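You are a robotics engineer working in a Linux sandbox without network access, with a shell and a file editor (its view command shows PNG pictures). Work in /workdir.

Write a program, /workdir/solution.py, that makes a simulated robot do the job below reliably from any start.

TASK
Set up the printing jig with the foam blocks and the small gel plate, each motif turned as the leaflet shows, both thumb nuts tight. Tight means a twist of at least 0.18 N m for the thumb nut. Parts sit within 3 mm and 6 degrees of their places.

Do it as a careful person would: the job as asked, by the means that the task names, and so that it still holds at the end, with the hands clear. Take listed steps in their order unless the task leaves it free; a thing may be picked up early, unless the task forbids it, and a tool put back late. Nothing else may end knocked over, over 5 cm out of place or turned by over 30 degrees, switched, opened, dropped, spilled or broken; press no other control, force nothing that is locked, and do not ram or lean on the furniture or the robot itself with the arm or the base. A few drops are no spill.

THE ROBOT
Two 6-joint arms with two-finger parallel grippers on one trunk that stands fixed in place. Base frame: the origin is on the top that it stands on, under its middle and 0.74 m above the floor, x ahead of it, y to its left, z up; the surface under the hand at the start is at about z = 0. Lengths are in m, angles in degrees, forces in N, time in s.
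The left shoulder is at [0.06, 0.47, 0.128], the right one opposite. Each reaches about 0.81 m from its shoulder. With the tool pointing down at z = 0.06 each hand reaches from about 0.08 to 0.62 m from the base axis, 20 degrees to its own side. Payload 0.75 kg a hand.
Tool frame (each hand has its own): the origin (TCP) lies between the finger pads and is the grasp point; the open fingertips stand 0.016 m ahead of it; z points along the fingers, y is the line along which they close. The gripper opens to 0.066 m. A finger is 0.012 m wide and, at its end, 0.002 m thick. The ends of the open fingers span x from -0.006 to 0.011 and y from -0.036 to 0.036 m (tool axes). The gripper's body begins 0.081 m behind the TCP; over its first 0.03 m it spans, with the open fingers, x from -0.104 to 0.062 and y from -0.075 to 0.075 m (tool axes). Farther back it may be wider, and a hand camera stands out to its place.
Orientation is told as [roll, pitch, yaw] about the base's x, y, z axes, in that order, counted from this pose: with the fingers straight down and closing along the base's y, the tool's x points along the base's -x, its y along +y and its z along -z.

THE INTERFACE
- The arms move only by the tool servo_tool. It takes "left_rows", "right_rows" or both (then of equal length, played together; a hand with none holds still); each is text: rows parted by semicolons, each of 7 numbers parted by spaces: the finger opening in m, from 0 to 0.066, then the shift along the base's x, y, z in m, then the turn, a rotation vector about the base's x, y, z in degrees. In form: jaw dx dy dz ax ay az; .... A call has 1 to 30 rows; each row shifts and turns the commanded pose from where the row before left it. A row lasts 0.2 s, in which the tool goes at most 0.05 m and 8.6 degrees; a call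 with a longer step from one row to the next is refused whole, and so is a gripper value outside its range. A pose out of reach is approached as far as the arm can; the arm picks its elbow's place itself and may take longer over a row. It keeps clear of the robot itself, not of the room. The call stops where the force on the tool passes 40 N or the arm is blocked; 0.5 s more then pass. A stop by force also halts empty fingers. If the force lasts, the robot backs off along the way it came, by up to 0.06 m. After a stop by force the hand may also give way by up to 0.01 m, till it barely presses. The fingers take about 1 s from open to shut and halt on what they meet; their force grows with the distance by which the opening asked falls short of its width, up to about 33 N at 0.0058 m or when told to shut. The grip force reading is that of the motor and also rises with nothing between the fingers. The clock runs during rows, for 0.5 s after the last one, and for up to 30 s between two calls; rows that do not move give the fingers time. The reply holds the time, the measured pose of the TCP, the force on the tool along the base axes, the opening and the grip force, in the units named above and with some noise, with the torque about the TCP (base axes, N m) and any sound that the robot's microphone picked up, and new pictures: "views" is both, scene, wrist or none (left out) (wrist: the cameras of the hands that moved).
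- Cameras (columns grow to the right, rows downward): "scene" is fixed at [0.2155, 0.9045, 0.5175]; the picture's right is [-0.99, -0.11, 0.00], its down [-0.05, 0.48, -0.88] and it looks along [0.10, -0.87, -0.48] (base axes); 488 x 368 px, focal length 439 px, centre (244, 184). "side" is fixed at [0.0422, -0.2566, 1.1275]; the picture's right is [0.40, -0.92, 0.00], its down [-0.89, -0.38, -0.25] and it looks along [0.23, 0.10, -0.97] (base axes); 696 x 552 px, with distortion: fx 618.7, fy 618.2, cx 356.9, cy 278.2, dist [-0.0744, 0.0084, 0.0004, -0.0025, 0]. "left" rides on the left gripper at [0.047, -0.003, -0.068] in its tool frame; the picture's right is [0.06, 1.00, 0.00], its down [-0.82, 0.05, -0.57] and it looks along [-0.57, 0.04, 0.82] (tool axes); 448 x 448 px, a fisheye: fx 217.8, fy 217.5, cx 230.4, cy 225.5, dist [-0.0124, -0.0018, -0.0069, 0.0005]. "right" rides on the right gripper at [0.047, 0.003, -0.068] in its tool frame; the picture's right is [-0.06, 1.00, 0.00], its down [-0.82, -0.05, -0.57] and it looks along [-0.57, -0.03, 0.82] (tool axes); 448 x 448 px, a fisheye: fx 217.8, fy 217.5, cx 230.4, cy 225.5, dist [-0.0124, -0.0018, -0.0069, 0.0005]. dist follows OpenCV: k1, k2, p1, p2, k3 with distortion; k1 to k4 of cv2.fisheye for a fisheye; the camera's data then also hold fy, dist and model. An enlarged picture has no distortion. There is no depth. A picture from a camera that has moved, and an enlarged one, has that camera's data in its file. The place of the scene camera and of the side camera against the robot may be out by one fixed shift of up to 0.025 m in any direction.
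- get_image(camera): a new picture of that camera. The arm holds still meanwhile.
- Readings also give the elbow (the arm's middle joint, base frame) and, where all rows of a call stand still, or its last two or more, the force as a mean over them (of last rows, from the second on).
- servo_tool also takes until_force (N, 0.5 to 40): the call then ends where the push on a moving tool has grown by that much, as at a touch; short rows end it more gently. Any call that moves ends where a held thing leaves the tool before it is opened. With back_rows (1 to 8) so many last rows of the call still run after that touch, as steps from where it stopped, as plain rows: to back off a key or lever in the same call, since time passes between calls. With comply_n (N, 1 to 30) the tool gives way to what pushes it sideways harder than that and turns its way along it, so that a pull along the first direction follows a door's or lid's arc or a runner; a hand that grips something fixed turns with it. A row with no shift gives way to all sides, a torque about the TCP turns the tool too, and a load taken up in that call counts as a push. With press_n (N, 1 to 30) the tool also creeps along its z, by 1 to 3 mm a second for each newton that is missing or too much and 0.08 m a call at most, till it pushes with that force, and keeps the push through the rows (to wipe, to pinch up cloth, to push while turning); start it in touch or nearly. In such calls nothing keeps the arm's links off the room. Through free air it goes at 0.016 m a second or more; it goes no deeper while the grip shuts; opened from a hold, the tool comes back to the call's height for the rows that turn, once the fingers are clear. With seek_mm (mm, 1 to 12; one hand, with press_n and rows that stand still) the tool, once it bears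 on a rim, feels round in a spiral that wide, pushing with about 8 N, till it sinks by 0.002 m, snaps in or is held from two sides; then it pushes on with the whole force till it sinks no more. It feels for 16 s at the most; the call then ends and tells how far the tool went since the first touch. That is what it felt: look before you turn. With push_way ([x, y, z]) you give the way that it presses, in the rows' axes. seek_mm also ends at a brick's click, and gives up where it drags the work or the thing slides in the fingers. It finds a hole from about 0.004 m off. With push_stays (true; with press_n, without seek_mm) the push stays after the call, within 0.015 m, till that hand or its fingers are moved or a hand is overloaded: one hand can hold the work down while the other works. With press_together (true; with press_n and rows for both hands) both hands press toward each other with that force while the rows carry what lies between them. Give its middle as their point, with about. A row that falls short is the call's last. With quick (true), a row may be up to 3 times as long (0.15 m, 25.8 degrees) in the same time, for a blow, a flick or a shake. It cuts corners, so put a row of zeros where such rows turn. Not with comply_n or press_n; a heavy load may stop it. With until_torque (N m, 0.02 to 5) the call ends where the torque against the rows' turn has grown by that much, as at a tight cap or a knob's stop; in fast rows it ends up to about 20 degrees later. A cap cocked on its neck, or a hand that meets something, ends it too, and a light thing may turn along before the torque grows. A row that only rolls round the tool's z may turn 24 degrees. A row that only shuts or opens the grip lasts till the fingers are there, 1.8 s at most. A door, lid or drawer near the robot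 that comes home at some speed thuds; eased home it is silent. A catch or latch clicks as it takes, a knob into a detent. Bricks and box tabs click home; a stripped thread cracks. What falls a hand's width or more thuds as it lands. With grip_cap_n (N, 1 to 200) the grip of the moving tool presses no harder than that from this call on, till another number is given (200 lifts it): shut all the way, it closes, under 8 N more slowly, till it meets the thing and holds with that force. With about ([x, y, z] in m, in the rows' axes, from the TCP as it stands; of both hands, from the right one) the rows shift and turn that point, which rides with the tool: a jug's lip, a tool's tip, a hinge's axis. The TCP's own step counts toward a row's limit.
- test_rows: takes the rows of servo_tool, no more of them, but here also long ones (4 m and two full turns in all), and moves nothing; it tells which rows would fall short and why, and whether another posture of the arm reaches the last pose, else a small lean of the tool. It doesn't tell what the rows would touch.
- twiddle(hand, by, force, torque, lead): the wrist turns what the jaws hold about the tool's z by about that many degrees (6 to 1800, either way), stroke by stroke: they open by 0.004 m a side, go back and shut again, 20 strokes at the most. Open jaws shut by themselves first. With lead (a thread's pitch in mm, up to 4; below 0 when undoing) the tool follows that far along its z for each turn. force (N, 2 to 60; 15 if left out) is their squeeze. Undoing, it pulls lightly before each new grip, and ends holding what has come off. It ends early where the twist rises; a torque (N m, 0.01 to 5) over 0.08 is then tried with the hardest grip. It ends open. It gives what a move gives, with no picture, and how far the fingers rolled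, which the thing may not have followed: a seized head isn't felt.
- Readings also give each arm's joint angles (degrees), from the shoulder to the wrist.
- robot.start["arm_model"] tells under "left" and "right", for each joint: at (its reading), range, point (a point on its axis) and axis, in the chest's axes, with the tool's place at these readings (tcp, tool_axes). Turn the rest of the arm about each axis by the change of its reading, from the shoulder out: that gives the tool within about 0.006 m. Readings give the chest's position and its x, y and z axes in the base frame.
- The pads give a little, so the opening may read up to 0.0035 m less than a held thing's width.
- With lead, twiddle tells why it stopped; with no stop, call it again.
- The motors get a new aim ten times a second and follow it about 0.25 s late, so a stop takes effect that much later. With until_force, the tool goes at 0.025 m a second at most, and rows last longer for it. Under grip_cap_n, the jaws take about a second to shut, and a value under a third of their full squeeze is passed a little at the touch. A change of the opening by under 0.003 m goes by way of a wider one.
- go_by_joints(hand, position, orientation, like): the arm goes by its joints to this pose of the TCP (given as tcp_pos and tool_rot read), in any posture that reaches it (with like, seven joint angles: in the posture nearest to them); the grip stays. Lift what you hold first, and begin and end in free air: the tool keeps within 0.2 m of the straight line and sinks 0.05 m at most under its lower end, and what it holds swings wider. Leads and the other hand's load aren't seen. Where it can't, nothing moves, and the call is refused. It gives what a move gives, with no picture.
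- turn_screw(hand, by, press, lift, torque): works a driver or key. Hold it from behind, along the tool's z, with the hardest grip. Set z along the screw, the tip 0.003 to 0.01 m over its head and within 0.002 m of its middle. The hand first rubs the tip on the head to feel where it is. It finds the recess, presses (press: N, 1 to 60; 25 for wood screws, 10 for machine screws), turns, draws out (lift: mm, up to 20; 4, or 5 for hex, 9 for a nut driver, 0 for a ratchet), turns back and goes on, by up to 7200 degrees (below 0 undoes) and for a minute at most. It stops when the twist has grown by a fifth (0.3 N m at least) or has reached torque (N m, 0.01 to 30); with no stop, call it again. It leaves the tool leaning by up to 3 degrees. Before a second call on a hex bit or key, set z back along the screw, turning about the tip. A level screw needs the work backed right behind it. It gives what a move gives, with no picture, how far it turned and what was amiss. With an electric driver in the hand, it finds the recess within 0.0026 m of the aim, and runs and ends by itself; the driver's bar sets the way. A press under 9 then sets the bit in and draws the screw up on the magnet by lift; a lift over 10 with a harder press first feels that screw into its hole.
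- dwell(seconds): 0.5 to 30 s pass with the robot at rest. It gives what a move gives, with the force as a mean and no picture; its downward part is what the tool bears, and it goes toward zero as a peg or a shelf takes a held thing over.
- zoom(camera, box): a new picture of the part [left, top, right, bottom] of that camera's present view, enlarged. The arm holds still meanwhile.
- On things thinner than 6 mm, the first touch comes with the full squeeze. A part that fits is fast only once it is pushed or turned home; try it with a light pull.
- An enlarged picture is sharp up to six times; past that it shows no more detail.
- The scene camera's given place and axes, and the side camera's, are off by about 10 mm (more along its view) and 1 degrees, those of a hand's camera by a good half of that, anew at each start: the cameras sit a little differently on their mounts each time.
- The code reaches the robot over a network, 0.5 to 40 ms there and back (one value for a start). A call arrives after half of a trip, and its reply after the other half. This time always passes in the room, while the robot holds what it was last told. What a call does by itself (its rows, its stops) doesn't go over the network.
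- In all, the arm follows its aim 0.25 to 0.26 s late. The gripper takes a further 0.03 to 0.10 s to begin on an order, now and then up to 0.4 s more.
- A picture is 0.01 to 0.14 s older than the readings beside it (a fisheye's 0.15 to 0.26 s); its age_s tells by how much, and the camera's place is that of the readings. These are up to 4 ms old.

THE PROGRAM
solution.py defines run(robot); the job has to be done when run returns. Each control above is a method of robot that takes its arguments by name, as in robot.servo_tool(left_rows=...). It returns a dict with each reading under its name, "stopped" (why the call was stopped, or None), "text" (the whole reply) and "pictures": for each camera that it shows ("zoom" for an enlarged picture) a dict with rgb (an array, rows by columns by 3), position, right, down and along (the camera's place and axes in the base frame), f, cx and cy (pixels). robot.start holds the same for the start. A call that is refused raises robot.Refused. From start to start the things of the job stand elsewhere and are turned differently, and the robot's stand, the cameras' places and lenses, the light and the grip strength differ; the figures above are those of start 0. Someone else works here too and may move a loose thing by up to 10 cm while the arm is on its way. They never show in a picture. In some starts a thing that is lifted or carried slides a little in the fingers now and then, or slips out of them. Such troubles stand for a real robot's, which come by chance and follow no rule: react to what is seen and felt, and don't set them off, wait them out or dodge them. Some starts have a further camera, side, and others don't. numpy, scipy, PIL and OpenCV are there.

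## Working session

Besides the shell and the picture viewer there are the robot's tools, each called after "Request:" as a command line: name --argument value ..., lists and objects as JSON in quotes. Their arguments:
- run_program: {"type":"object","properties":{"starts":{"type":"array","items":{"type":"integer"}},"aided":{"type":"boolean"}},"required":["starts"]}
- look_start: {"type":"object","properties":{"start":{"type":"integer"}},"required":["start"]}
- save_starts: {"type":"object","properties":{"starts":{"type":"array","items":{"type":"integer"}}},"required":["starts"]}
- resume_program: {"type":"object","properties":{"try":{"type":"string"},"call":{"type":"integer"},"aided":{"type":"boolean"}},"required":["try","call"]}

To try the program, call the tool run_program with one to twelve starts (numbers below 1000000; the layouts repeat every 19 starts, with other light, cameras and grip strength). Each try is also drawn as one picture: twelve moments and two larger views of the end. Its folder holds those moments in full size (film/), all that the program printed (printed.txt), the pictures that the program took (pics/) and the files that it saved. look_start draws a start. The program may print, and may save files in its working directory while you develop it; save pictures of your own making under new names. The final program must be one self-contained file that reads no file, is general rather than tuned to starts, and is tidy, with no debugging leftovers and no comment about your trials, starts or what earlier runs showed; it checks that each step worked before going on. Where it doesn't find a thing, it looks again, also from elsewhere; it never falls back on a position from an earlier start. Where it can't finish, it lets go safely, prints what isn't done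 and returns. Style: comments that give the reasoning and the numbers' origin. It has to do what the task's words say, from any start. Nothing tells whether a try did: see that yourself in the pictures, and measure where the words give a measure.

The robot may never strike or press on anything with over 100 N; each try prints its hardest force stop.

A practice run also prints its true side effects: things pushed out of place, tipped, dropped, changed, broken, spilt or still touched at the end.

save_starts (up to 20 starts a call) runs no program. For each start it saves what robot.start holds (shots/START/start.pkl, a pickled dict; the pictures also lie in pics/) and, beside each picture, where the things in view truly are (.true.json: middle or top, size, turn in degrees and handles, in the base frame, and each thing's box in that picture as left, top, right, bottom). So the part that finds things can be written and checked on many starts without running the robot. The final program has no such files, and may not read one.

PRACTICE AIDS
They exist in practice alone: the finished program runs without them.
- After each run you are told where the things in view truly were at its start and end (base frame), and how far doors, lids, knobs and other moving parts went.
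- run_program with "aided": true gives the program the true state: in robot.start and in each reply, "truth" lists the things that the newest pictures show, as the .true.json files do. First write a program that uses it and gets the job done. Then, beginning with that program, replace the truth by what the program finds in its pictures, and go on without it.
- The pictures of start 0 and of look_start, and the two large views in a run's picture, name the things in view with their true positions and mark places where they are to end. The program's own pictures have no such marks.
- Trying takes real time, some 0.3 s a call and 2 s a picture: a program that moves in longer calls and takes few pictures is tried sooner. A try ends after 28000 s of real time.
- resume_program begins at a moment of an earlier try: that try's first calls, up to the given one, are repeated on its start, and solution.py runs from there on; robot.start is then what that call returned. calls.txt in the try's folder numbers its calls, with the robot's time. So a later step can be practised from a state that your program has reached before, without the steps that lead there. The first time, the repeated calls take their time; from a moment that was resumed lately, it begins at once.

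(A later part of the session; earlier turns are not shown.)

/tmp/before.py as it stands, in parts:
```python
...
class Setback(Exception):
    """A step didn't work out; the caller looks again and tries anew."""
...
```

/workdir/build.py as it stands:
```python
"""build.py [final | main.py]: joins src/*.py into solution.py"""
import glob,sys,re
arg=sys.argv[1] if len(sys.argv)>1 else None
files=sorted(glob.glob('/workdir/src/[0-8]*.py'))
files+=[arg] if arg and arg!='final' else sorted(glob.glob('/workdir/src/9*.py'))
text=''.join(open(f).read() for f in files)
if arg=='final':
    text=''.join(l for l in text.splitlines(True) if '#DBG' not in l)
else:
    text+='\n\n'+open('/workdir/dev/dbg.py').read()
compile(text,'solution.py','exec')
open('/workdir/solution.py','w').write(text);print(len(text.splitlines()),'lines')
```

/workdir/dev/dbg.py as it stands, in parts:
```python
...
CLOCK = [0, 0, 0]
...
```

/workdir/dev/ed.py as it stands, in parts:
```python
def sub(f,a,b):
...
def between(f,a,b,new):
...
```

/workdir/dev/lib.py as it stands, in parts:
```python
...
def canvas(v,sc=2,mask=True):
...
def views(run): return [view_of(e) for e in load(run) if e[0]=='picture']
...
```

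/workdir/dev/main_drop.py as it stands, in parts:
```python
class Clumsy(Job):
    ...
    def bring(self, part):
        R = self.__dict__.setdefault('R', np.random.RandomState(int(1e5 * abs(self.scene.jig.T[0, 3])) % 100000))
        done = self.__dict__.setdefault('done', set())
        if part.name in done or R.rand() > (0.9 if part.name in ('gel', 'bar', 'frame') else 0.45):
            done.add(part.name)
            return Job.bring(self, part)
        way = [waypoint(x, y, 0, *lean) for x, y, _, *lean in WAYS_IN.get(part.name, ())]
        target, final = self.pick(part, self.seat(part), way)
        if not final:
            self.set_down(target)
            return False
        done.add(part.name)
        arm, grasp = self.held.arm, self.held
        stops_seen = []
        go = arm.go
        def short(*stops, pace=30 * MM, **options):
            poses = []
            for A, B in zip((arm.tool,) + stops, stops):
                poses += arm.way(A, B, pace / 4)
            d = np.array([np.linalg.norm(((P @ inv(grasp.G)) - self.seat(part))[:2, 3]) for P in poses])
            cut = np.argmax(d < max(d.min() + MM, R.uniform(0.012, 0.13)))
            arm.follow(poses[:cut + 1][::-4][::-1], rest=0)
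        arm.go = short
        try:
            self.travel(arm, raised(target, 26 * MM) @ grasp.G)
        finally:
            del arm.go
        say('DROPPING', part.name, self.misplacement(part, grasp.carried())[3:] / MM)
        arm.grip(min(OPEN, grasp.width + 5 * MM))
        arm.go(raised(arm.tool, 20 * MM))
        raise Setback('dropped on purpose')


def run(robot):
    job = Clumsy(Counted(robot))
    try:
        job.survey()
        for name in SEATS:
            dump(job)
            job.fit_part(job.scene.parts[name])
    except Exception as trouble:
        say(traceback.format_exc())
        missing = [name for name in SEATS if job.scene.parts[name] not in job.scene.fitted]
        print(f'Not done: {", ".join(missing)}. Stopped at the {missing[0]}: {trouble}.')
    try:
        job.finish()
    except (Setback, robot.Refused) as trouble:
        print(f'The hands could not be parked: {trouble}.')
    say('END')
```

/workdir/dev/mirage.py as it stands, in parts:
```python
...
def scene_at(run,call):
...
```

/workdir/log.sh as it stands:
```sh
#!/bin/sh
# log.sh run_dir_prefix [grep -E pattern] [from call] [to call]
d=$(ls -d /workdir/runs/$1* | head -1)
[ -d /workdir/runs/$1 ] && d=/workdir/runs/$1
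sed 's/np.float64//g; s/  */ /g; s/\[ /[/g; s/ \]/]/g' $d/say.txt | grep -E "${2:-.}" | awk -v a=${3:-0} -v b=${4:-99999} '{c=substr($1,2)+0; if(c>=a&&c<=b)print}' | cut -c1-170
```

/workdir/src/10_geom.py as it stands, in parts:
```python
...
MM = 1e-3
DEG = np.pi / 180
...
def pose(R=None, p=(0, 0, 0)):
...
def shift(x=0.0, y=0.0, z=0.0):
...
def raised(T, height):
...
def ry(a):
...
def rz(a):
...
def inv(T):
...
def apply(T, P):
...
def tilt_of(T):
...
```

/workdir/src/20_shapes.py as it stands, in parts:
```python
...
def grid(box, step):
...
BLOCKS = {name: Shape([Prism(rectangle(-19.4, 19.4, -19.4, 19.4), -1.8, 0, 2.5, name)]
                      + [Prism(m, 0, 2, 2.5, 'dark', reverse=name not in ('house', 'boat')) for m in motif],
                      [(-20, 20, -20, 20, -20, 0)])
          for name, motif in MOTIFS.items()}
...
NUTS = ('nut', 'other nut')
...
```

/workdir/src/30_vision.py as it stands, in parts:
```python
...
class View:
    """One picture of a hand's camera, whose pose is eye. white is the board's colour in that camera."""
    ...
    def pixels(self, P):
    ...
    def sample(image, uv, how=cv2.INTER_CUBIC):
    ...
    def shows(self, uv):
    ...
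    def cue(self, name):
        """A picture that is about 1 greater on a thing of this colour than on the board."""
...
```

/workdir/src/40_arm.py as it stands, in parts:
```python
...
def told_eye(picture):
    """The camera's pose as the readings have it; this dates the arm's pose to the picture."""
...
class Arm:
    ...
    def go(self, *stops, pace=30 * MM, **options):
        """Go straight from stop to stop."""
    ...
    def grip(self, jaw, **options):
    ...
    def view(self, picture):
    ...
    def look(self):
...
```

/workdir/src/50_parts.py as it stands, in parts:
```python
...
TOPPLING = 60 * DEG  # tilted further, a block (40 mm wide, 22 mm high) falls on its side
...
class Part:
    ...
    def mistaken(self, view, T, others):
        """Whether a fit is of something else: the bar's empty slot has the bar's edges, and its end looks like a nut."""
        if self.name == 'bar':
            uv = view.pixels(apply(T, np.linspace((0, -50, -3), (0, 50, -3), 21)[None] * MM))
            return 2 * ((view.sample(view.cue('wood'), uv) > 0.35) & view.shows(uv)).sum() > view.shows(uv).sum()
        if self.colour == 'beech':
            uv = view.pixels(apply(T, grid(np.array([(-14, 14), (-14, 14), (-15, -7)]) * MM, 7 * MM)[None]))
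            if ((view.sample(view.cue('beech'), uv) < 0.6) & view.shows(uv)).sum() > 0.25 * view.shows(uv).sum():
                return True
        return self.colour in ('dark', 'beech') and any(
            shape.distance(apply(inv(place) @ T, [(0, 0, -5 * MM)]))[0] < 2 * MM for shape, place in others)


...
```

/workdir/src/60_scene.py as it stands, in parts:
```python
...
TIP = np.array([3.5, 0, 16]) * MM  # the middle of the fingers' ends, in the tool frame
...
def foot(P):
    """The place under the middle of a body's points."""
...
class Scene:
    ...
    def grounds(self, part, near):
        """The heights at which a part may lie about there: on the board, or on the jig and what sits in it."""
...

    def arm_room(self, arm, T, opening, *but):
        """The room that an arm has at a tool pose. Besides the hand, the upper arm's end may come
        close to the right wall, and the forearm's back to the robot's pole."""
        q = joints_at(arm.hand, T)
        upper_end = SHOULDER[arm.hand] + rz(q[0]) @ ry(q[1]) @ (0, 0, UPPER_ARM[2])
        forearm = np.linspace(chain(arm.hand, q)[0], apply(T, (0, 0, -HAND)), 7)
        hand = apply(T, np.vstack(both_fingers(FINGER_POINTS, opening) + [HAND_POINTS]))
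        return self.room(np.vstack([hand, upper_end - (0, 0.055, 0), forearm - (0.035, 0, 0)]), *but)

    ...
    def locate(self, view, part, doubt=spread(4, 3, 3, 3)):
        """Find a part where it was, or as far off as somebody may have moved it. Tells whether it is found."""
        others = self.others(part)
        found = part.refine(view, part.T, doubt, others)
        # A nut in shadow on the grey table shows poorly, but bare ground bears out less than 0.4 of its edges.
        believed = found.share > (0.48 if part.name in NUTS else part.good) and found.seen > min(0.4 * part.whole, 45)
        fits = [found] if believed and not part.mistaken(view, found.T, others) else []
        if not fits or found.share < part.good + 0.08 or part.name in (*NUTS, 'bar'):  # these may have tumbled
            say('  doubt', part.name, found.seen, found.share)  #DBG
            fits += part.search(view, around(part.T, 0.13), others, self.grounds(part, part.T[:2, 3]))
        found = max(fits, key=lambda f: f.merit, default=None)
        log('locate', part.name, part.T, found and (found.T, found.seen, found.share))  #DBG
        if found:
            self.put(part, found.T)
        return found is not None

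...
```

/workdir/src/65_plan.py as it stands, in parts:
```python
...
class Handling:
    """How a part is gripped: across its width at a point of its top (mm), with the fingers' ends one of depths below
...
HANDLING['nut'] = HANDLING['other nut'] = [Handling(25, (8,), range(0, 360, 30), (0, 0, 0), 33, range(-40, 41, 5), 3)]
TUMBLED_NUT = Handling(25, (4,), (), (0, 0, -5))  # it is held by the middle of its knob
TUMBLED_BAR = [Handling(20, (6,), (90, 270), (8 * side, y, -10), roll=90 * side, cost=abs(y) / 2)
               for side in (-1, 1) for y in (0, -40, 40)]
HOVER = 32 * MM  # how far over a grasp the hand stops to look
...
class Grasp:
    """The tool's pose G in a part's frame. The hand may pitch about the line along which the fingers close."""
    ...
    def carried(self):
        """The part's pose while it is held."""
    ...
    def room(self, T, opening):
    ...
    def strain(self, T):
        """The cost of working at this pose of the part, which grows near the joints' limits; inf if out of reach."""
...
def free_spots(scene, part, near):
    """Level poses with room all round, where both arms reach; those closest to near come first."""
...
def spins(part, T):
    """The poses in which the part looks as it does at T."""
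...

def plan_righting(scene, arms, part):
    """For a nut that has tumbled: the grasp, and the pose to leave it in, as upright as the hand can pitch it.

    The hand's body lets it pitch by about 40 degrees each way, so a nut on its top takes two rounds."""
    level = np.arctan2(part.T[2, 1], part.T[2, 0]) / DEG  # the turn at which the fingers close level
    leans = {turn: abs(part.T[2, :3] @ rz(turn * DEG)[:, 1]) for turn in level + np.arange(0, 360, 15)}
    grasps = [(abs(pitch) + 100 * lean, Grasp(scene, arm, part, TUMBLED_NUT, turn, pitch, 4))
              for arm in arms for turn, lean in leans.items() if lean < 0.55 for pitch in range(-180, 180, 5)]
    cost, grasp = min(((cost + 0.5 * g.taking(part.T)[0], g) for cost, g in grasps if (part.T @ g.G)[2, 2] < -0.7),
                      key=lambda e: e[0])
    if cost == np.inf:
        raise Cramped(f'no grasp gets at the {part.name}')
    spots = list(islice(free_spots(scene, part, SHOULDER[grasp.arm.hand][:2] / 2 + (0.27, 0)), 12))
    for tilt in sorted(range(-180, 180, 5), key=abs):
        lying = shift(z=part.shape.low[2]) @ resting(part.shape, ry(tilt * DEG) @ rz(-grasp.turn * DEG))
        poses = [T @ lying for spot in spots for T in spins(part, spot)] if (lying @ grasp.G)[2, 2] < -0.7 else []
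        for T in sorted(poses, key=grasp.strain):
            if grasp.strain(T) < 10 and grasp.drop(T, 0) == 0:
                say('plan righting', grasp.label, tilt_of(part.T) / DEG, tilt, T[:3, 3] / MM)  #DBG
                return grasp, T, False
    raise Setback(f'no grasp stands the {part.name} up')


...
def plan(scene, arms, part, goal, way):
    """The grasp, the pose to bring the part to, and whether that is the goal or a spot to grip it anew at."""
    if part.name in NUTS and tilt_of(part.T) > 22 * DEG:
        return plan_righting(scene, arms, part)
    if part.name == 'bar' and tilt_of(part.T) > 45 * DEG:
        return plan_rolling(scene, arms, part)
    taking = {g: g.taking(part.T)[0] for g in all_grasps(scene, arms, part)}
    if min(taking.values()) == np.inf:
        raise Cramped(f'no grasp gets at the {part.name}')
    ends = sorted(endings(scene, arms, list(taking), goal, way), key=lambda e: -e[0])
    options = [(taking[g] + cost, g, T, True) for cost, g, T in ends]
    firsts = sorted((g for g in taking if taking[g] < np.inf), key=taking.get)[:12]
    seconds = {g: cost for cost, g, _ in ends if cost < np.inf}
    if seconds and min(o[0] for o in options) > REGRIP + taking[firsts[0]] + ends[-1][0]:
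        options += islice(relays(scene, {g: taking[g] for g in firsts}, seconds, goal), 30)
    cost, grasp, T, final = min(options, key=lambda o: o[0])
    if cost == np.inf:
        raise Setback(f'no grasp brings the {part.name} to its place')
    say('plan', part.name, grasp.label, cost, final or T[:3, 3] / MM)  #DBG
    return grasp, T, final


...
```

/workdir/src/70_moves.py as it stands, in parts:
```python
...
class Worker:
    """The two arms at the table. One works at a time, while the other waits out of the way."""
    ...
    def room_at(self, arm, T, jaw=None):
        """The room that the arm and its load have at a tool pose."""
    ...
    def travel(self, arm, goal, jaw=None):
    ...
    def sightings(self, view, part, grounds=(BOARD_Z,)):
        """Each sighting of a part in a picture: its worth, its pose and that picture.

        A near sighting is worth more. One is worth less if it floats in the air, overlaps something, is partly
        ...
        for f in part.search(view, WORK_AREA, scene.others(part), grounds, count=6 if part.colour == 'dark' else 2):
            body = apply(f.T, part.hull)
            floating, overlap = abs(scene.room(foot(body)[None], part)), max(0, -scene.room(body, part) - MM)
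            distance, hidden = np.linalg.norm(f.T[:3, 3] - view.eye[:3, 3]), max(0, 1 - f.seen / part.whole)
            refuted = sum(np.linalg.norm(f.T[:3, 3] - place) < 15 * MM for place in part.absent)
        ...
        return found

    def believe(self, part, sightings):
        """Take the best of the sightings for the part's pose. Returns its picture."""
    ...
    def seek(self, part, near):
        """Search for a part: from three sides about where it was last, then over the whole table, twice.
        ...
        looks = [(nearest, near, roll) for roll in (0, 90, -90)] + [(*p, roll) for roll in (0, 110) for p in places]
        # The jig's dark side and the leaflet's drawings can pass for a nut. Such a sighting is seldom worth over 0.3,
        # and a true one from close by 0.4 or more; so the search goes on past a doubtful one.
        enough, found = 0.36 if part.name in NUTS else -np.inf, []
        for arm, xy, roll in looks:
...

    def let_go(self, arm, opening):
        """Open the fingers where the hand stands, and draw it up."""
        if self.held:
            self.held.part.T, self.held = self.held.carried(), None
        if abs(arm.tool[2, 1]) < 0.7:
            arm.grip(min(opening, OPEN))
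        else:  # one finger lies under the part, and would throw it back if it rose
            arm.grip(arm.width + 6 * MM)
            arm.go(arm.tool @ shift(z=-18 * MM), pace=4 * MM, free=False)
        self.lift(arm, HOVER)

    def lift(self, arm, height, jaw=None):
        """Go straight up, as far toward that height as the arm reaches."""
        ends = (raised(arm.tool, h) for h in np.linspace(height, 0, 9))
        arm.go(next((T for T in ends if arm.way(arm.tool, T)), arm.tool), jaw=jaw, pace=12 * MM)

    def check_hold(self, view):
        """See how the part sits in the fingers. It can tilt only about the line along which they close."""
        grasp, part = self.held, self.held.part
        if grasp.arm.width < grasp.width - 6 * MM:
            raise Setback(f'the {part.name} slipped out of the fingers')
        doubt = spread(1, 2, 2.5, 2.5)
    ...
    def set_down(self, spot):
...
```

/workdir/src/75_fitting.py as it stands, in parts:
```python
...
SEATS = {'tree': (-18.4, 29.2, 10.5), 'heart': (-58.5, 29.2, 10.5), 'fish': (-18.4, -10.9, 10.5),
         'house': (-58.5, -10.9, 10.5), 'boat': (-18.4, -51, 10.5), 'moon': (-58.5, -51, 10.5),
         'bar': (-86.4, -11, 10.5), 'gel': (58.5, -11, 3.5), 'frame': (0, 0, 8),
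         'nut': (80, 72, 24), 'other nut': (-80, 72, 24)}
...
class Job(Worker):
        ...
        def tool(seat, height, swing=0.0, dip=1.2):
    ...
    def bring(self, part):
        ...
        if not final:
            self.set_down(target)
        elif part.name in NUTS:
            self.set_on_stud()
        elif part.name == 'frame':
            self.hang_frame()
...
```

```bash
cd /workdir; cat > /tmp/e6.py <<'E'
exec(open('/workdir/dev/ed.py').read())
sub('60_scene.py','''    def arm_room(self, arm''','''    def floating(self, part, T):
        """How far a part at T would hang over what is below it, or sink into that."""
        return abs(self.room(foot(apply(T, part.hull))[None], part))

    def arm_room(self, arm''')
sub('60_scene.py',"found = max(fits, key=lambda f: f.merit, default=None)","found = max(fits, key=lambda f: f.merit * (1 - 15 * self.floating(part, f.T)), default=None)")
sub('70_moves.py','''            body = apply(f.T, part.hull)
            floating, overlap = abs(scene.room(foot(body)[None], part)), max(0, -scene.room(body, part) - MM)
''','''            floating, overlap = scene.floating(part, f.T), max(0, -scene.room(apply(f.T, part.hull), part) - MM)
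''')
sub('70_moves.py',"enough, found = 0.36 if part.name in NUTS else -np.inf, []","enough, found = 0.36 if part.name in NUTS or part.tumbled and part.failed else 0.1, []")
sub('70_moves.py','''        # The jig's dark side and the leaflet's drawings can pass for a nut. Such a sighting is seldom worth over 0.3,
        # and a true one from close by 0.4 or more; so the search goes on past a doubtful one.''','''        # The jig's dark side can pass for a nut, and a rail for a tumbled block. Such a sighting is seldom worth over
        # 0.3, and a true one from close by 0.4 or more; so the search goes on past a doubtful one.''')
sub('65_plan.py','''TUMBLED_NUT = Handling(25, (4,), (), (0, 0, -5))  # it is held by the middle of its knob
''','''# Tumbled parts are held by their middle; for a nut, that of its knob.
TUMBLED_NUT, TUMBLED_BLOCK = Handling(25, (4,), (), (0, 0, -5)), Handling(40, (2, -4), (), (0, 0, -10))
''')
between('65_plan.py','def plan_righting','    cost, grasp = min(((cost + 0.5','''def plan_righting(scene, arms, part):
    """For a nut or a block that has tumbled: the grasp, and the pose to leave it in, as upright as the hand can pitch it.

    The hand's body lets it pitch by about 40 degrees each way, so a part on its top takes two rounds."""
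    if part.name in NUTS:
        level = np.arctan2(part.T[2, 1], part.T[2, 0]) / DEG  # the turn at which the fingers close level
        handling, turns, count = TUMBLED_NUT, level + np.arange(0, 360, 15), 12
    else:
        handling, turns, count = TUMBLED_BLOCK, range(0, 360, 90), 96  # each place comes with eight turns
    leans = {turn: abs(part.T[2, :3] @ rz(turn * DEG)[:, 1]) for turn in turns}
    grasps = [(abs(pitch) + 100 * leans[turn], Grasp(scene, arm, part, handling, turn, pitch, depth))
              for arm, turn, pitch, depth in product(arms, turns, range(-180, 180, 5), handling.depths)
              if leans[turn] < (0.55 if part.name in NUTS else 0.7)]
''')
sub('65_plan.py',"SHOULDER[grasp.arm.hand][:2] / 2 + (0.27, 0)), 12))","SHOULDER[grasp.arm.hand][:2] / 2 + (0.27, 0)), count))")
sub('65_plan.py',"    if part.name in NUTS and tilt_of(part.T) > 22 * DEG:\n        return plan_righting","    if part.name in (*NUTS, *BLOCKS) and tilt_of(part.T) > (22 * DEG if part.name in NUTS else TOPPLING):\n        return plan_righting")
sub('75_fitting.py','''            self.set_down(target)
        elif part.name in NUTS:''','''            self.set_down(target)
            if part.name not in NUTS and tilt_of(self.source) > 45 * DEG:  # see how it has settled
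                self.seek(part, target[:2, 3])
        elif part.name in NUTS:''')
sub('50_parts.py','''        if self.colour == 'beech':
            uv = view.pixels(apply(T, grid(np.array([(-14, 14), (-14, 14), (-15, -7)]) * MM, 7 * MM)[None]))
            if ((view.sample(view.cue('beech'), uv) < 0.6) & view.shows(uv)).sum() > 0.25 * view.shows(uv).sum():
                return True
''','''        if self.colour == 'beech':  # a tumbled block must show its wood, and be near enough to tell how it lies
            uv = view.pixels(apply(T, grid(np.array([(-14, 14), (-14, 14), (-15, -7)]) * MM, 7 * MM)[None]))
            other = (view.sample(view.cue('beech'), uv) < 0.6) & view.shows(uv)
            if 4 * other.sum() > view.shows(uv).sum() or np.linalg.norm((T - view.eye)[:3, 3]) > 0.3:
                return True
''')
E
python3 /tmp/e6.py; cat > dev/ttum3.py <<'E'
exec(open('/workdir/dev/mirage.py').read().split("if __name__")[0])
def say(*a): print('   ',*a)
for run,name,c0,truth in [('044_start21','house',110,(0.412,-0.014,0.038)),('044_start23','boat',174,(0.396,0.016,0.017)),('044_start24','fish',88,(0.315,0.012,0.029))]:
  sc=scene_at(run,c0); part=sc.parts[name]; part.failed=[]
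  V=views(run); arms=[next(v.arm for v in V[::-1] if v.arm.hand==h) for h in ('left','right')]
  w=Worker.__new__(Worker); w.scene=sc; w.arms=arms
  class F: arm=None
  part.failed=[F]
  for v in [v for v in V if v.call>c0][:3]:
    s=w.sightings(v,part,sc.grounds(part,np.array(truth[:2])))
    print(run,v.call,[(round(float(a),2),round(tilt_of(T)/DEG),round(T[2,3]/MM)) for a,T,_ in s])
    if s:
        w.believe(part,s); t=time.time()
        try: plan(sc,arms,part,None,None)
        except Setback as e: print('   ',e)
        print('    %.1fs'%(time.time()-t))
E
OMP_NUM_THREADS=1 python3 dev/ttum3.py
```

```text
044_start21 114 [(0.43, 88, 41)]
    spot house 1 [405.16 -25.66  40.79] -10 88 0.43238902675271573
    plan righting ('right', 270, -45, -4) 88.34050168342893 0 [ 160. -160.   20.]
    0.6s
044_start21 116 [(0.56, 89, 41), (0.32, 95, 57)]
    spot house 2 [408.01 -25.83  40.78] -4 89 0.5600370764813017
    plan righting ('right', 90, 45, -4) 88.5214420789672 -5 [ 260.   -300.87   27.67]
    0.7s
044_start21 119 [(0.42, 83, 54), (0.47, 90, 37), (0.3, 91, 33)]
    spot house 3 [406.45 -26.68  37.18] -5 90 0.47215446865177435
    plan righting ('right', 90, 60, -4) 89.52504189137944 -15 [ 162.59 -160.     24.49]
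    0.7s
044_start23 177 [(0.58, 178, 8), (0.52, 180, 11), (0.12, 178, 37)]
    spot boat 3 [390.87  17.67   7.55] -10 178 0.5844550373912843
    plan righting ('left', 270, 135, 2) 178.37793320502254 -90 [292.93 227.07  26.  ]
    0.5s
044_start23 179 [(0.56, 179, 10), (0.53, 179, 13), (0.19, 130, 45)]
    spot boat 3 [390.23  17.81  10.47] 79 179 0.5630033578115246
    plan righting ('left', 0, 135, 2) 179.3759319887632 -90 [292.93 227.07  26.  ]
    0.5s
044_start23 182 [(0.58, 180, 9), (0.54, 180, 11)]
    spot boat 2 [390.52  17.06   8.61] 79 180 0.578777076457198
    plan righting ('left', 0, 135, 2) 179.76975152167697 -90 [292.93 227.07  26.  ]
    0.5s
044_start24 91 [(0.3, 177, 18)]
    spot fish 1 [307.55  12.57  17.76] -5 177 0.2994931605853065
    plan righting ('left', 180, 140, -4) 177.1453386650656 -95 [330.04 200.    25.92]
    1.1s
044_start24 93 [(0.42, 179, 19), (0.31, 164, 18), (0.17, 150, 56)]
    spot fish 3 [305.56  12.33  19.01] 83 179 0.41774162939774173
    plan righting ('left', 270, 135, -4) 178.79450662513767 -90 [330. 200.  26.]
    1.1s
044_start24 96 [(0.49, 175, 20)]
    spot fish 1 [307.45  12.49  19.8 ] 81 175 0.48659070524613024
    plan righting ('left', 270, 140, -4) 175.44226008094105 -95 [330.04 200.    25.92]
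    1.4s
```

```bash
cd /workdir; python3 - <<'E'
s=open('dev/main_drop.py').read()
s=s.replace("R.rand() > (0.9 if part.name in ('gel', 'bar', 'frame') else 0.45)","R.rand() > (1 if part.name in ('gel', 'bar', 'frame') else 0.7)")
s=s.replace("        stops_seen = []\n","""        if part.name == 'bar':
            for spot in free_spots(self.scene, part, arm.tool[:2, 3]):
                Ts = [raised(T, 22 * MM) @ pose(ry(a * DEG)) for T in spins(part, spot) for a in (-52, 52)]
                Ts = [T for T in Ts if grasp.strain(T) < 10 and self.room_at(arm, T @ grasp.G) > 2 * MM]
                if Ts:
                    self.travel(arm, Ts[0] @ grasp.G)
                    say('DROPPING bar rolled')
                    arm.grip(0.05)
                    arm.go(raised(arm.tool, 20 * MM))
                    raise Setback('dropped on purpose')
""")
s=s.replace("raised(target, 26 * MM)","raised(target, (45 if part.name in BLOCKS else 26) * MM)").replace("R.uniform(0.012, 0.13)","R.uniform(0.03, 0.13)")
s=s.replace("\n\ndef run(robot):","""
    def let_go(self, arm, opening):
        if abs(arm.tool[2, 1]) < 0.7:
            return Job.let_go(self, arm, opening)
        def shot(tag):
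            arm.look()
            u = View(self.robot.start['pictures']['scene'], told_eye(self.robot.start['pictures']['scene']), np.ones(3)).pixels(arm.tool[None, :3, 3])[0]
            z = self.robot.zoom(camera='scene', box=[int(u[0] - 45), int(u[1] - 35), int(u[0] + 45), int(u[1] + 35)])['pictures']['zoom']
            cv2.imwrite(f'roll_{CLOCK[1]}_{tag}.png', z['rgb'][:, :, ::-1])
            say('ROLL', tag, apply(inv(self.scene.jig.T) @ arm.tool, TIP) / MM, arm.tool[2, :3], arm.width / MM)
        self.held.part.T, self.held = self.held.carried(), None
        shot('a')
        arm.grip(arm.width + 6 * MM)
        shot('b')
        arm.go(arm.tool @ shift(z=-18 * MM), pace=4 * MM, free=False)
        shot('c')
        self.lift(arm, HOVER)
        shot('d')


def run(robot):""")
s=s.replace("for name in SEATS:\n            dump","for name in list(SEATS)[:8]:\n            dump")
open('dev/main_drop2.py','w').write(s)
E
python3 build.py dev/main_drop2.py
```

```text
2211 lines
```

Request:
run_program --starts '[21,23,24,25]'

```text
start 21: the program ran to its end; ended at 1103 s after 495 calls; force stops 0; side effects: none; picture: runs/045_start21/film.png
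truly, at the start (base frame, m): printing jig middle [0.346, -0.046, 0.025], turned -175.0 degrees; pink heart block middle [0.239, 0.282, 0.017], turned 115.0 degrees; green tree block middle [0.389, 0.333, 0.017], turned -148.0 degrees; yellow house block middle [0.511, 0.365, 0.017], turned 170.0 degrees; blue fish block middle [0.286, 0.167, 0.017], turned 151.0 degrees; purple moon block middle [0.319, 0.327, 0.017], turned -40.0 degrees; orange boat block middle [0.2, 0.171, 0.017], turned -106.0 degrees; black lock bar middle [0.41, 0.4, 0.016], turned -73.0 degrees; small gel plate middle [0.329, 0.48, 0.015], turned -86.0 degrees; red paper frame middle [0.318, -0.272, 0.023], turned 6.0 degrees; thumb nut middle [0.243, -0.415, 0.014], turned 119.0 degrees; thumb nut middle [0.511, -0.509, 0.008], turned 131.0 degrees; white work board middle [0.473, 0.002, 0.007], turned -90.0 degrees; leaflet middle [0.622, 0.002, 0.139], turned -90.0 degrees
truly, at the end (base frame, m): printing jig middle [0.346, -0.046, 0.025], turned -175.0 degrees; pink heart block middle [0.406, -0.071, 0.029], turned -175.0 degrees; green tree block middle [0.366, -0.074, 0.029], turned -175.0 degrees; yellow house block middle [0.404, -0.031, 0.029], turned -175.0 degrees; blue fish block middle [0.363, -0.035, 0.029], turned -175.0 degrees; purple moon block middle [0.4, 0.009, 0.029], turned -175.0 degrees; orange boat block middle [0.36, 0.006, 0.029], turned -175.0 degrees; black lock bar middle [0.383, 0.003, 0.05], turned -115.0 degrees; small gel plate middle [0.329, 0.48, 0.015], turned -86.0 degrees; red paper frame middle [0.318, -0.272, 0.023], turned 6.0 degrees; thumb nut middle [0.243, -0.415, 0.014], turned 119.0 degrees; thumb nut middle [0.511, -0.509, 0.008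], turned 131.0 degrees; folded teal t-shirt middle [0.292, 0.736, 0.03], turned -89.0 degrees; folded teal t-shirt middle [0.298, 0.741, 0.01], turned -91.0 degrees; pink t-shirt middle [0.509, 0.752, 0.033]
Not done: bar, gel, frame, nut, other nut. Stopped at the bar: the fingers did not close on the bar.

start 23: the program ran to its end; ended at 968 s after 450 calls; force stops 0; side effects: none; picture: runs/045_start23/film.png
truly, at the start (base frame, m): printing jig middle [0.234, -0.045, 0.025], turned 80.0 degrees; pink heart block middle [0.077, 0.088, 0.011], turned -120.0 degrees; green tree block middle [0.291, 0.19, 0.017], turned 72.0 degrees; yellow house block middle [0.486, 0.285, 0.017], turned 136.0 degrees; blue fish block middle [0.387, -0.147, 0.017], turned -162.0 degrees; purple moon block middle [0.248, 0.256, 0.017], turned -83.0 degrees; orange boat block middle [0.478, 0.039, 0.017], turned 16.0 degrees; black lock bar middle [0.375, 0.381, 0.016], turned 58.0 degrees; small gel plate middle [0.383, 0.29, 0.017], turned -87.0 degrees; red paper frame middle [0.288, -0.319, 0.027], turned -87.0 degrees; thumb nut middle [0.448, -0.468, 0.014], turned -40.0 degrees; thumb nut middle [0.505, -0.43, 0.014], turned -14.0 degrees; white work board middle [0.473, -0.048, 0.007], turned -90.0 degrees; leaflet middle [0.622, -0.048, 0.139], turned -90.0 degrees
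truly, at the end (base frame, m): printing jig middle [0.234, -0.045, 0.025], turned 80.0 degrees; pink heart block middle [0.195, -0.097, 0.029], turned 80.0 degrees; green tree block middle [0.202, -0.058, 0.029], turned 80.0 degrees; yellow house block middle [0.234, -0.104, 0.029], turned 80.0 degrees; blue fish block middle [0.241, -0.065, 0.029], turned 80.0 degrees; purple moon block middle [0.274, -0.111, 0.029], turned 80.0 degrees; orange boat block middle [0.281, -0.072, 0.029], turned 80.0 degrees; black lock bar middle [0.23, -0.131, 0.028], turned 79.0 degrees; small gel plate middle [0.256, 0.011, 0.029], turned 80.0 degrees; red paper frame middle [0.288, -0.319, 0.027], turned -87.0 degrees; thumb nut middle [0.448, -0.468, 0.014], turned -40.0 degrees; thumb nut middle [0.505, -0.43, 0.014], turned -14.0 degrees; folded teal t-shirt middle [0.292, 0.686, 0.03], turned -89.0 degrees

start 24: the program ran to its end; ended at 646 s after 285 calls; force stops 0; side effects: none; picture: runs/045_start24/film.png
truly, at the start (base frame, m): printing jig middle [0.364, -0.048, 0.025], turned -90.0 degrees; pink heart block middle [0.355, 0.484, 0.011], turned 107.0 degrees; green tree block middle [0.222, 0.059, 0.017], turned -144.0 degrees; yellow house block middle [0.275, 0.244, 0.017], turned 175.0 degrees; blue fish block middle [0.496, 0.216, 0.017], turned 160.0 degrees; purple moon block middle [0.419, 0.174, 0.017], turned 143.0 degrees; orange boat block middle [0.51, 0.315, 0.017], turned -128.0 degrees; black lock bar middle [0.383, 0.367, 0.016], turned -93.0 degrees; small gel plate middle [0.383, 0.29, 0.017], turned -87.0 degrees; red paper frame middle [0.249, -0.307, 0.023], turned 109.0 degrees; thumb nut middle [0.492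, -0.269, 0.014], turned -56.0 degrees; thumb nut middle [0.359, -0.501, 0.014], turned 159.0 degrees; white work board middle [0.473, -0.048, 0.007], turned -90.0 degrees; leaflet middle [0.622, -0.048, 0.139], turned -90.0 degrees
truly, at the end (base frame, m): printing jig middle [0.364, -0.048, 0.025], turned -90.0 degrees; pink heart block middle [0.394, 0.009, 0.029], turned -90.0 degrees; green tree block middle [0.394, -0.03, 0.029], turned -90.0 degrees; yellow house block middle [0.354, 0.009, 0.029], turned -90.0 degrees; blue fish block middle [0.354, -0.03, 0.029], turned -90.0 degrees; purple moon block middle [0.314, 0.009, 0.029], turned -90.0 degrees; orange boat block middle [0.315, -0.03, 0.029], turned -90.0 degrees; black lock bar middle [0.353, 0.037, 0.028], turned -90.0 degrees; small gel plate middle [0.353, -0.107, 0.029], turned -90.0 degrees; red paper frame middle [0.249, -0.307, 0.023], turned 109.0 degrees; thumb nut middle [0.492, -0.269, 0.014], turned -56.0 degrees; thumb nut middle [0.359, -0.501, 0.014], turned 160.0 degrees; folded teal t-shirt middle [0.292, 0.686, 0.03], turned -89.0 degrees; folded teal t-shirt middle [0.298, 0.691, 0.01], turned -91.0 degrees; pink t-shirt middle [0.509, 0.702, 0.033]

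start 25: the program ran to its end; ended at 606 s after 278 calls; force stops 0; side effects: none; picture: runs/045_start25/film.png
truly, at the start (base frame, m): printing jig middle [0.364, -0.048, 0.025], turned -90.0 degrees; pink heart block middle [0.42, 0.462, 0.011], turned -64.0 degrees; green tree block middle [0.321, 0.276, 0.017], turned 178.0 degrees; yellow house block middle [0.241, 0.274, 0.017], turned 31.0 degrees; blue fish block middle [0.218, 0.029, 0.017], turned 28.0 degrees; purple moon block middle [0.223, 0.185, 0.017], turned -115.0 degrees; orange boat block middle [0.365, 0.199, 0.017], turned -72.0 degrees; black lock bar middle [0.275, 0.379, 0.016], turned -111.0 degrees; small gel plate middle [0.514, 0.307, 0.017], turned -72.0 degrees; red paper frame middle [0.384, -0.31, 0.027], turned -90.0 degrees; thumb nut middle [0.515, -0.468, 0.014], turned 144.0 degrees; thumb nut middle [0.276, -0.449, 0.014], turned -122.0 degrees; white work board middle [0.473, -0.048, 0.007], turned -90.0 degrees; leaflet middle [0.622, -0.048, 0.139], turned -90.0 degrees
truly, at the end (base frame, m): printing jig middle [0.364, -0.048, 0.025], turned -90.0 degrees; pink heart block middle [0.394, 0.01, 0.029], turned -90.0 degrees; green tree block middle [0.394, -0.03, 0.029], turned -90.0 degrees; yellow house block middle [0.354, 0.01, 0.029], turned -90.0 degrees; blue fish block middle [0.354, -0.03, 0.029], turned -90.0 degrees; purple moon block middle [0.314, 0.01, 0.029], turned -90.0 degrees; orange boat block middle [0.313, -0.03, 0.029], turned -90.0 degrees; black lock bar middle [0.354, 0.038, 0.028], turned -90.0 degrees; small gel plate middle [0.353, -0.107, 0.029], turned -90.0 degrees; red paper frame middle [0.384,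 -0.31, 0.027], turned -90.0 degrees; thumb nut middle [0.515, -0.468, 0.014], turned 144.0 degrees; thumb nut middle [0.276, -0.449, 0.014], turned -122.0 degrees; folded teal t-shirt middle [0.292, 0.686, 0.03], turned -89.0 degrees
```

```bash
cd /workdir; for s in 21 23 24 25; do echo == $s; ./log.sh 045_start$s 'DROPP|SETB|spot|righting|raking|ROLL' 48 900 | grep -v 'on purpose' | sed 's/ [0-9]*s p[0-9]*\]/]/' | cut -c1-112 | head -42; done
```

```text
== 21
[55] DROPPING tree [-8.19 -86.61 40.83]
[61] spot tree 3 [369.05 -5.6 38.81] -156 3 0.62
[85] DROPPING heart [46.17 -114.05 37.43]
[90] spot heart 3 [348.47 33.44 51.6] 162 3 0.64
[113] DROPPING fish [16.3 -49.98 40.32]
[118] spot fish 3 [339.16 11.36 49.48] 176 2 0.62
[172] DROPPING moon [17.9 -62.29 39.39]
[177] spot moon 2 [374.46 72.92 29.] 143 6 0.48
[207] DROPPING bar [5.44 -87.18 29.71]
[212] spot bar 3 [399.15 98.96 29.33] 38 88 0.36
[212] plan righting ('left', 270, 0, 6) 87.78 [376.79 -10.56 62.42]
[216] plan righting ('left', 270, 0, 6) 88.98 [376.79 -10.56 62.42]
[220] plan righting ('left', 270, 0, 6) 89.39 [376.79 -10.56 62.42]
[224] SETBACK the bar does not stay where it is seen
[224] plan righting ('left', 90, 0, 6) 88.88 [376.79 -10.56 62.42]
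[236] ROLL a [-39.37 -39.74 23.36] [-0. -0.89 -0.46] 19.80
[239] ROLL b [-39.93 -38.03 27.13] [-0.01 -0.89 -0.45] 25.80
[242] ROLL c [-41.54 -52.45 36.48] [-0.01 -0.89 -0.45] 25.80
[245] ROLL d [-42.71 -52.18 67.89] [-0.01 -0.89 -0.45] 25.80
[247] spot bar 2 [380.95 -19.45 62.1] 93 10 0.51
[251] plan righting ('right', 90, 0, 6) relay [190. 0. 8.]
[263] spot bar 2 [188.84 1.37 58.67] 1 28 0.18
[266] plan righting ('right', 90, 0, 6) relay [190. 0. 8.]
[280] spot bar 2 [187.65 5.97 70.39] -2 24 0.21
[286] plan righting ('right', 90, 0, 6) relay [190. 0. 8.]
[288] plan righting ('right', 90, 0, 6) relay [190. 0. 8.]
[295] SETBACK the fingers did not close on the bar
[295] plan righting ('right', 270, 0, 6) relay [190. 0. 8.]
[298] plan righting ('right', 270, 0, 6) relay [190. 0. 8.]
[300] plan righting ('left', 270, 0, 6) 88.08 [376.79 -10.56 62.42]
[303] plan righting ('right', 270, 20, 6) relay [170. 0. 8.]
[316] spot bar 3 [192.65 -0.85 25.33] -178 112 0.24
[316] plan righting ('right', 270, 0, 6) relay [190. 0. 8.]
[318] plan righting ('left', 270, 0, 6) 101.04 [376.79 -10.56 62.42]
[327] plan righting ('right', 270, 0, 6) relay [190. 0. 8.]
[330] plan righting ('left', 270, 0, 6) 103.71 [376.79 -10.56 62.42]
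[333] SETBACK the bar does not stay where it is seen
[333] plan righting ('right', 270, 0, 6) relay [190. 0. 8.]
[341] SETBACK the fingers did not close on the bar
[341] plan righting ('right', 90, -10, 6) relay [190. 0. 8.]
[344] plan righting ('right', 90, -10, 6) relay [190. 0. 8.]
[351] SETBACK the fingers did not close on the bar
== 23
[49] spot frame 6 [281.8 -317.22 20.85] -87 0 0.27
[49] spot heart 3 [71.73 89.97 22.66] -120 3 0.56
[49] spot tree 5 [286.34 192.67 24.97] 71 2 0.50
[49] spot house 3 [480.65 283.84 24.55] 136 2 0.52
[49] spot fish 5 [382.44 -142.3 26.56] -163 1 0.59
[49] spot moon 2 [241.18 255.84 27.27] -83 2 0.56
[49] spot boat 6 [471.97 39.79 25.99] 16 1 0.55
[49] spot gel 4 [375.45 287.66 19.01] 93 4 0.43
[49] spot bar 5 [368.37 380.84 27.63] 58 3 0.55
[49] spot nut 5 [505.18 -424.56 21.78] 0 1 0.57
[49] spot other nut 2 [447.45 -463.12 22.63] 0 1 0.54
[115] DROPPING fish [-34.97 -94.37 37.11]
[120] spot fish 2 [363.84 -103.9 25.08] 87 89 0.54
[120] plan righting ('right', 270, -45, 2) 89.34 0 [360. -140. 26.]
[132] spot fish 3 [356.79 -139.15 27.32] -1 2 0.66
[154] DROPPING house [77.19 -29.66 42.3]
[159] spot house 3 [277.36 -9.69 45.49] 110 12 0.64
[204] SETBACK stopped in row 9 (left hand): the held thing left the tool; the commanded pose is now the measured
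[207] spot moon 1 [241.46 246.46 27.11] -78 1 0.66
[247] DROPPING bar [73.53 -69.65 35.24]
[252] spot bar 3 [362.49 -89.1 13.1] -75 90 0.63
[252] plan righting ('right', 270, 0, 6) 90.11 [234.11 -78.57 62.22]
[263] ROLL a [-38.98 -9.19 26.07] [-0.01 0.89 -0.45] 19.80
[266] ROLL b [-38.4 -9.2 27.79] [-0.01 0.9 -0.45] 25.70
[269] ROLL c [-55.46 -8.47 36.78] [-0.01 0.9 -0.44] 25.70
[272] ROLL d [-57.24 -8.79 69.1] [-0.01 0.9 -0.44] 25.70
[274] spot bar 2 [228.53 -87.62 59.18] 79 2 0.53
[301] DROPPING gel [59.94 -9.5 30.57]
[306] spot gel 3 [274.78 76.42 34.74] 82 34 0.53
[313] SETBACK the fingers did not close on the gel
[343] spot gel 4 [275.58 62.2 54.1] 82 10 0.17
[373] spot gel 3 [275.7 62.62 54.03] 82 10 0.18
[381] spot gel 1 [266.36 63.25 21.84] 80 3 0.19
[381] SETBACK no grasp gets at the gel
[381] plan raking gel left [0.26 0.97 0.] 90 [0. 0. 1.] [266.28 63.15 33.12] 0
[386] spot gel 3 [283.11 112.11 27.09] 79 3 0.47
== 24
[54] DROPPING tree [-15.83 -39.63 43.71]
[59] spot tree 3 [344.47 -14.28 42.] -27 5 0.64
[117] DROPPING house [-78.91 -27.87 39.5]
[122] spot house 3 [316.07 91.02 27.51] -122 1 0.63
[131] SETBACK the house sits too deep in the fingers
[158] DROPPING boat [-76.11 41.89 39.27]
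[163] spot boat 3 [367.74 100.78 22.96] 164 89 0.50
[163] plan righting ('left', 270, -50, 2) 89.38 5 [300.62 220.62 27.67]
[175] spot boat 1 [295.27 224.37 26.05] -134 0 0.66
[214] DROPPING bar [-67.84 3.96 29.88]
[219] spot bar 3 [346.4 110.32 25.62] 125 2 0.62
[256] DROPPING gel [-8.06 -41.68 25.29]
[261] spot gel 3 [302.38 -100.38 41.95] 71 4 0.47
== 25
[55] DROPPING tree [-52.86 -15.31 41.62]
[60] spot tree 3 [374.78 18.48 38.01] -106 4 0.53
[82] DROPPING heart [-44.13 1.55 39.67]
[87] spot heart 3 [391.69 53.57 49.03] -86 1 0.64
[111] DROPPING fish [-28.81 -71.63 39.34]
[116] spot fish 3 [282.5 1.34 49.83] -30 3 0.66
[153] DROPPING boat [-84.14 16.26 37.78]
[158] spot boat 3 [322.6 52.06 48.99] -83 2 0.56
[203] DROPPING bar [-93.52 -21.56 28.55]
[208] spot bar 3 [329.09 131.58 25.05] 134 2 0.61
[247] DROPPING gel [-11.96 -31.86 39.5]
[252] spot gel 3 [320.76 -98.22 45.32] 74 7 0.38
```

```bash
cd /workdir; ./log.sh 045_start21 '.' 246 290 | sed 's/ [0-9]*s p[0-9]*\]/]/' | cut -c1-150 | head -40; cat > /tmp/sh.py <<'E'
exec(open('/workdir/dev/lib.py').read())
a=[cv2.resize(cv2.imread(f),(420,327)) for f in sorted(glob.glob('/workdir/runs/045_start21/roll_*.png'))[:4]]
V=[v for v in views('045_start21') if v.call>244]
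print([v.call for v in V[:8]])
b=[cv2.resize(canvas(v,1,False),(420,420)) for v in V[:8]]
cv2.imwrite('/workdir/dev/s.png',np.vstack([np.hstack(a),np.hstack(b[:4]),np.hstack(b[4:])]))
E
python3 /tmp/sh.py
```

```text
[247] sought bar [0.51 0.35]
[247] spot bar 2 [380.95 -19.45 62.1] 93 10 0.51
[247] plan bar ('right', 90, 10, 5.5) 12.02 True
[251] doubt bar 106 0.38
[251] seen bar [-1.31 96.68 0.34] [7.94 0.74 -16.7] tilt 87.46 z 46.92 None
[251] plan righting ('right', 90, 0, 6) relay [190. 0. 8.]
[253] doubt bar 110 0.79
[253] seen bar [0.17 0.31 0.37] [1.01 0.36 0.09] tilt 87.78 z 45.93 0.03
[256] grip [0.52 -0.83 -1.82] width 20.00
[258] hold bar 92 0.86 [-0.03 0.12 -1.06] [-1.62 2.71 -0.35] tip in part [-2.12 -3.3 -9.66] w 20.00
[263] sought bar [0.18 0.15]
[263] spot bar 2 [188.84 1.37 58.67] 1 28 0.18
[263] plan bar ('right', 270, 10, 5.5) 12.02 True
[266] doubt bar 122 0.42
[266] seen bar [-1.83 65.69 -1.75] [26.35 -2.89 -39.47] tilt 93.81 z 11.38 None
[266] plan righting ('right', 90, 0, 6) relay [190. 0. 8.]
[269] doubt bar 110 0.71
[269] seen bar [0.31 -2.02 0.51] [3.55 1.39 -1.92] tilt 91.78 z 7.95 0.03
[271] settle [-0.67 1.71 1.38]
[273] grip [-0.36 0.13 -0.84] width 19.80
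[275] hold bar 93 0.86 [-0.02 -0.05 0.34] [0. 0.43 -0.42] tip in part [-2.86 -0.08 -9.58] w 19.80
[280] sought bar [0.21 0.17]
[280] spot bar 2 [187.65 5.97 70.39] -2 24 0.21
[280] plan bar ('right', 270, 10, 5.5) 12.02 True
[283] doubt bar 106 0.39
[283] seen bar [3.92 -35.55 0.55] [9.06 -12.75 -1.24] tilt 11.96 z 66.22 None
[283] plan bar ('right', 90, 10, 5.5) 12.02 True
[286] doubt bar 122 0.21
[286] seen bar [-0.74 115.69 0.11] [-8.59 -12.9 -26.11] tilt 103.79 z 38.62 None
[286] plan righting ('right', 90, 0, 6) relay [190. 0. 8.]
[288] doubt bar 122 0.60
[288] seen bar [0.39 -14.53 -1.25] [-12.7 -15.22 4.81] tilt 89.25 z 49.56 0.03
[288] plan righting ('right', 90, 0, 6) relay [190. 0. 8.]
[290] doubt bar 110 0.69
[290] seen bar [0.06 2.09 0.85] [-2.39 -4.03 -5.] tilt 91.35 z 51.91 0.03
[247, 251, 253, 258, 263, 266, 269, 275]
```

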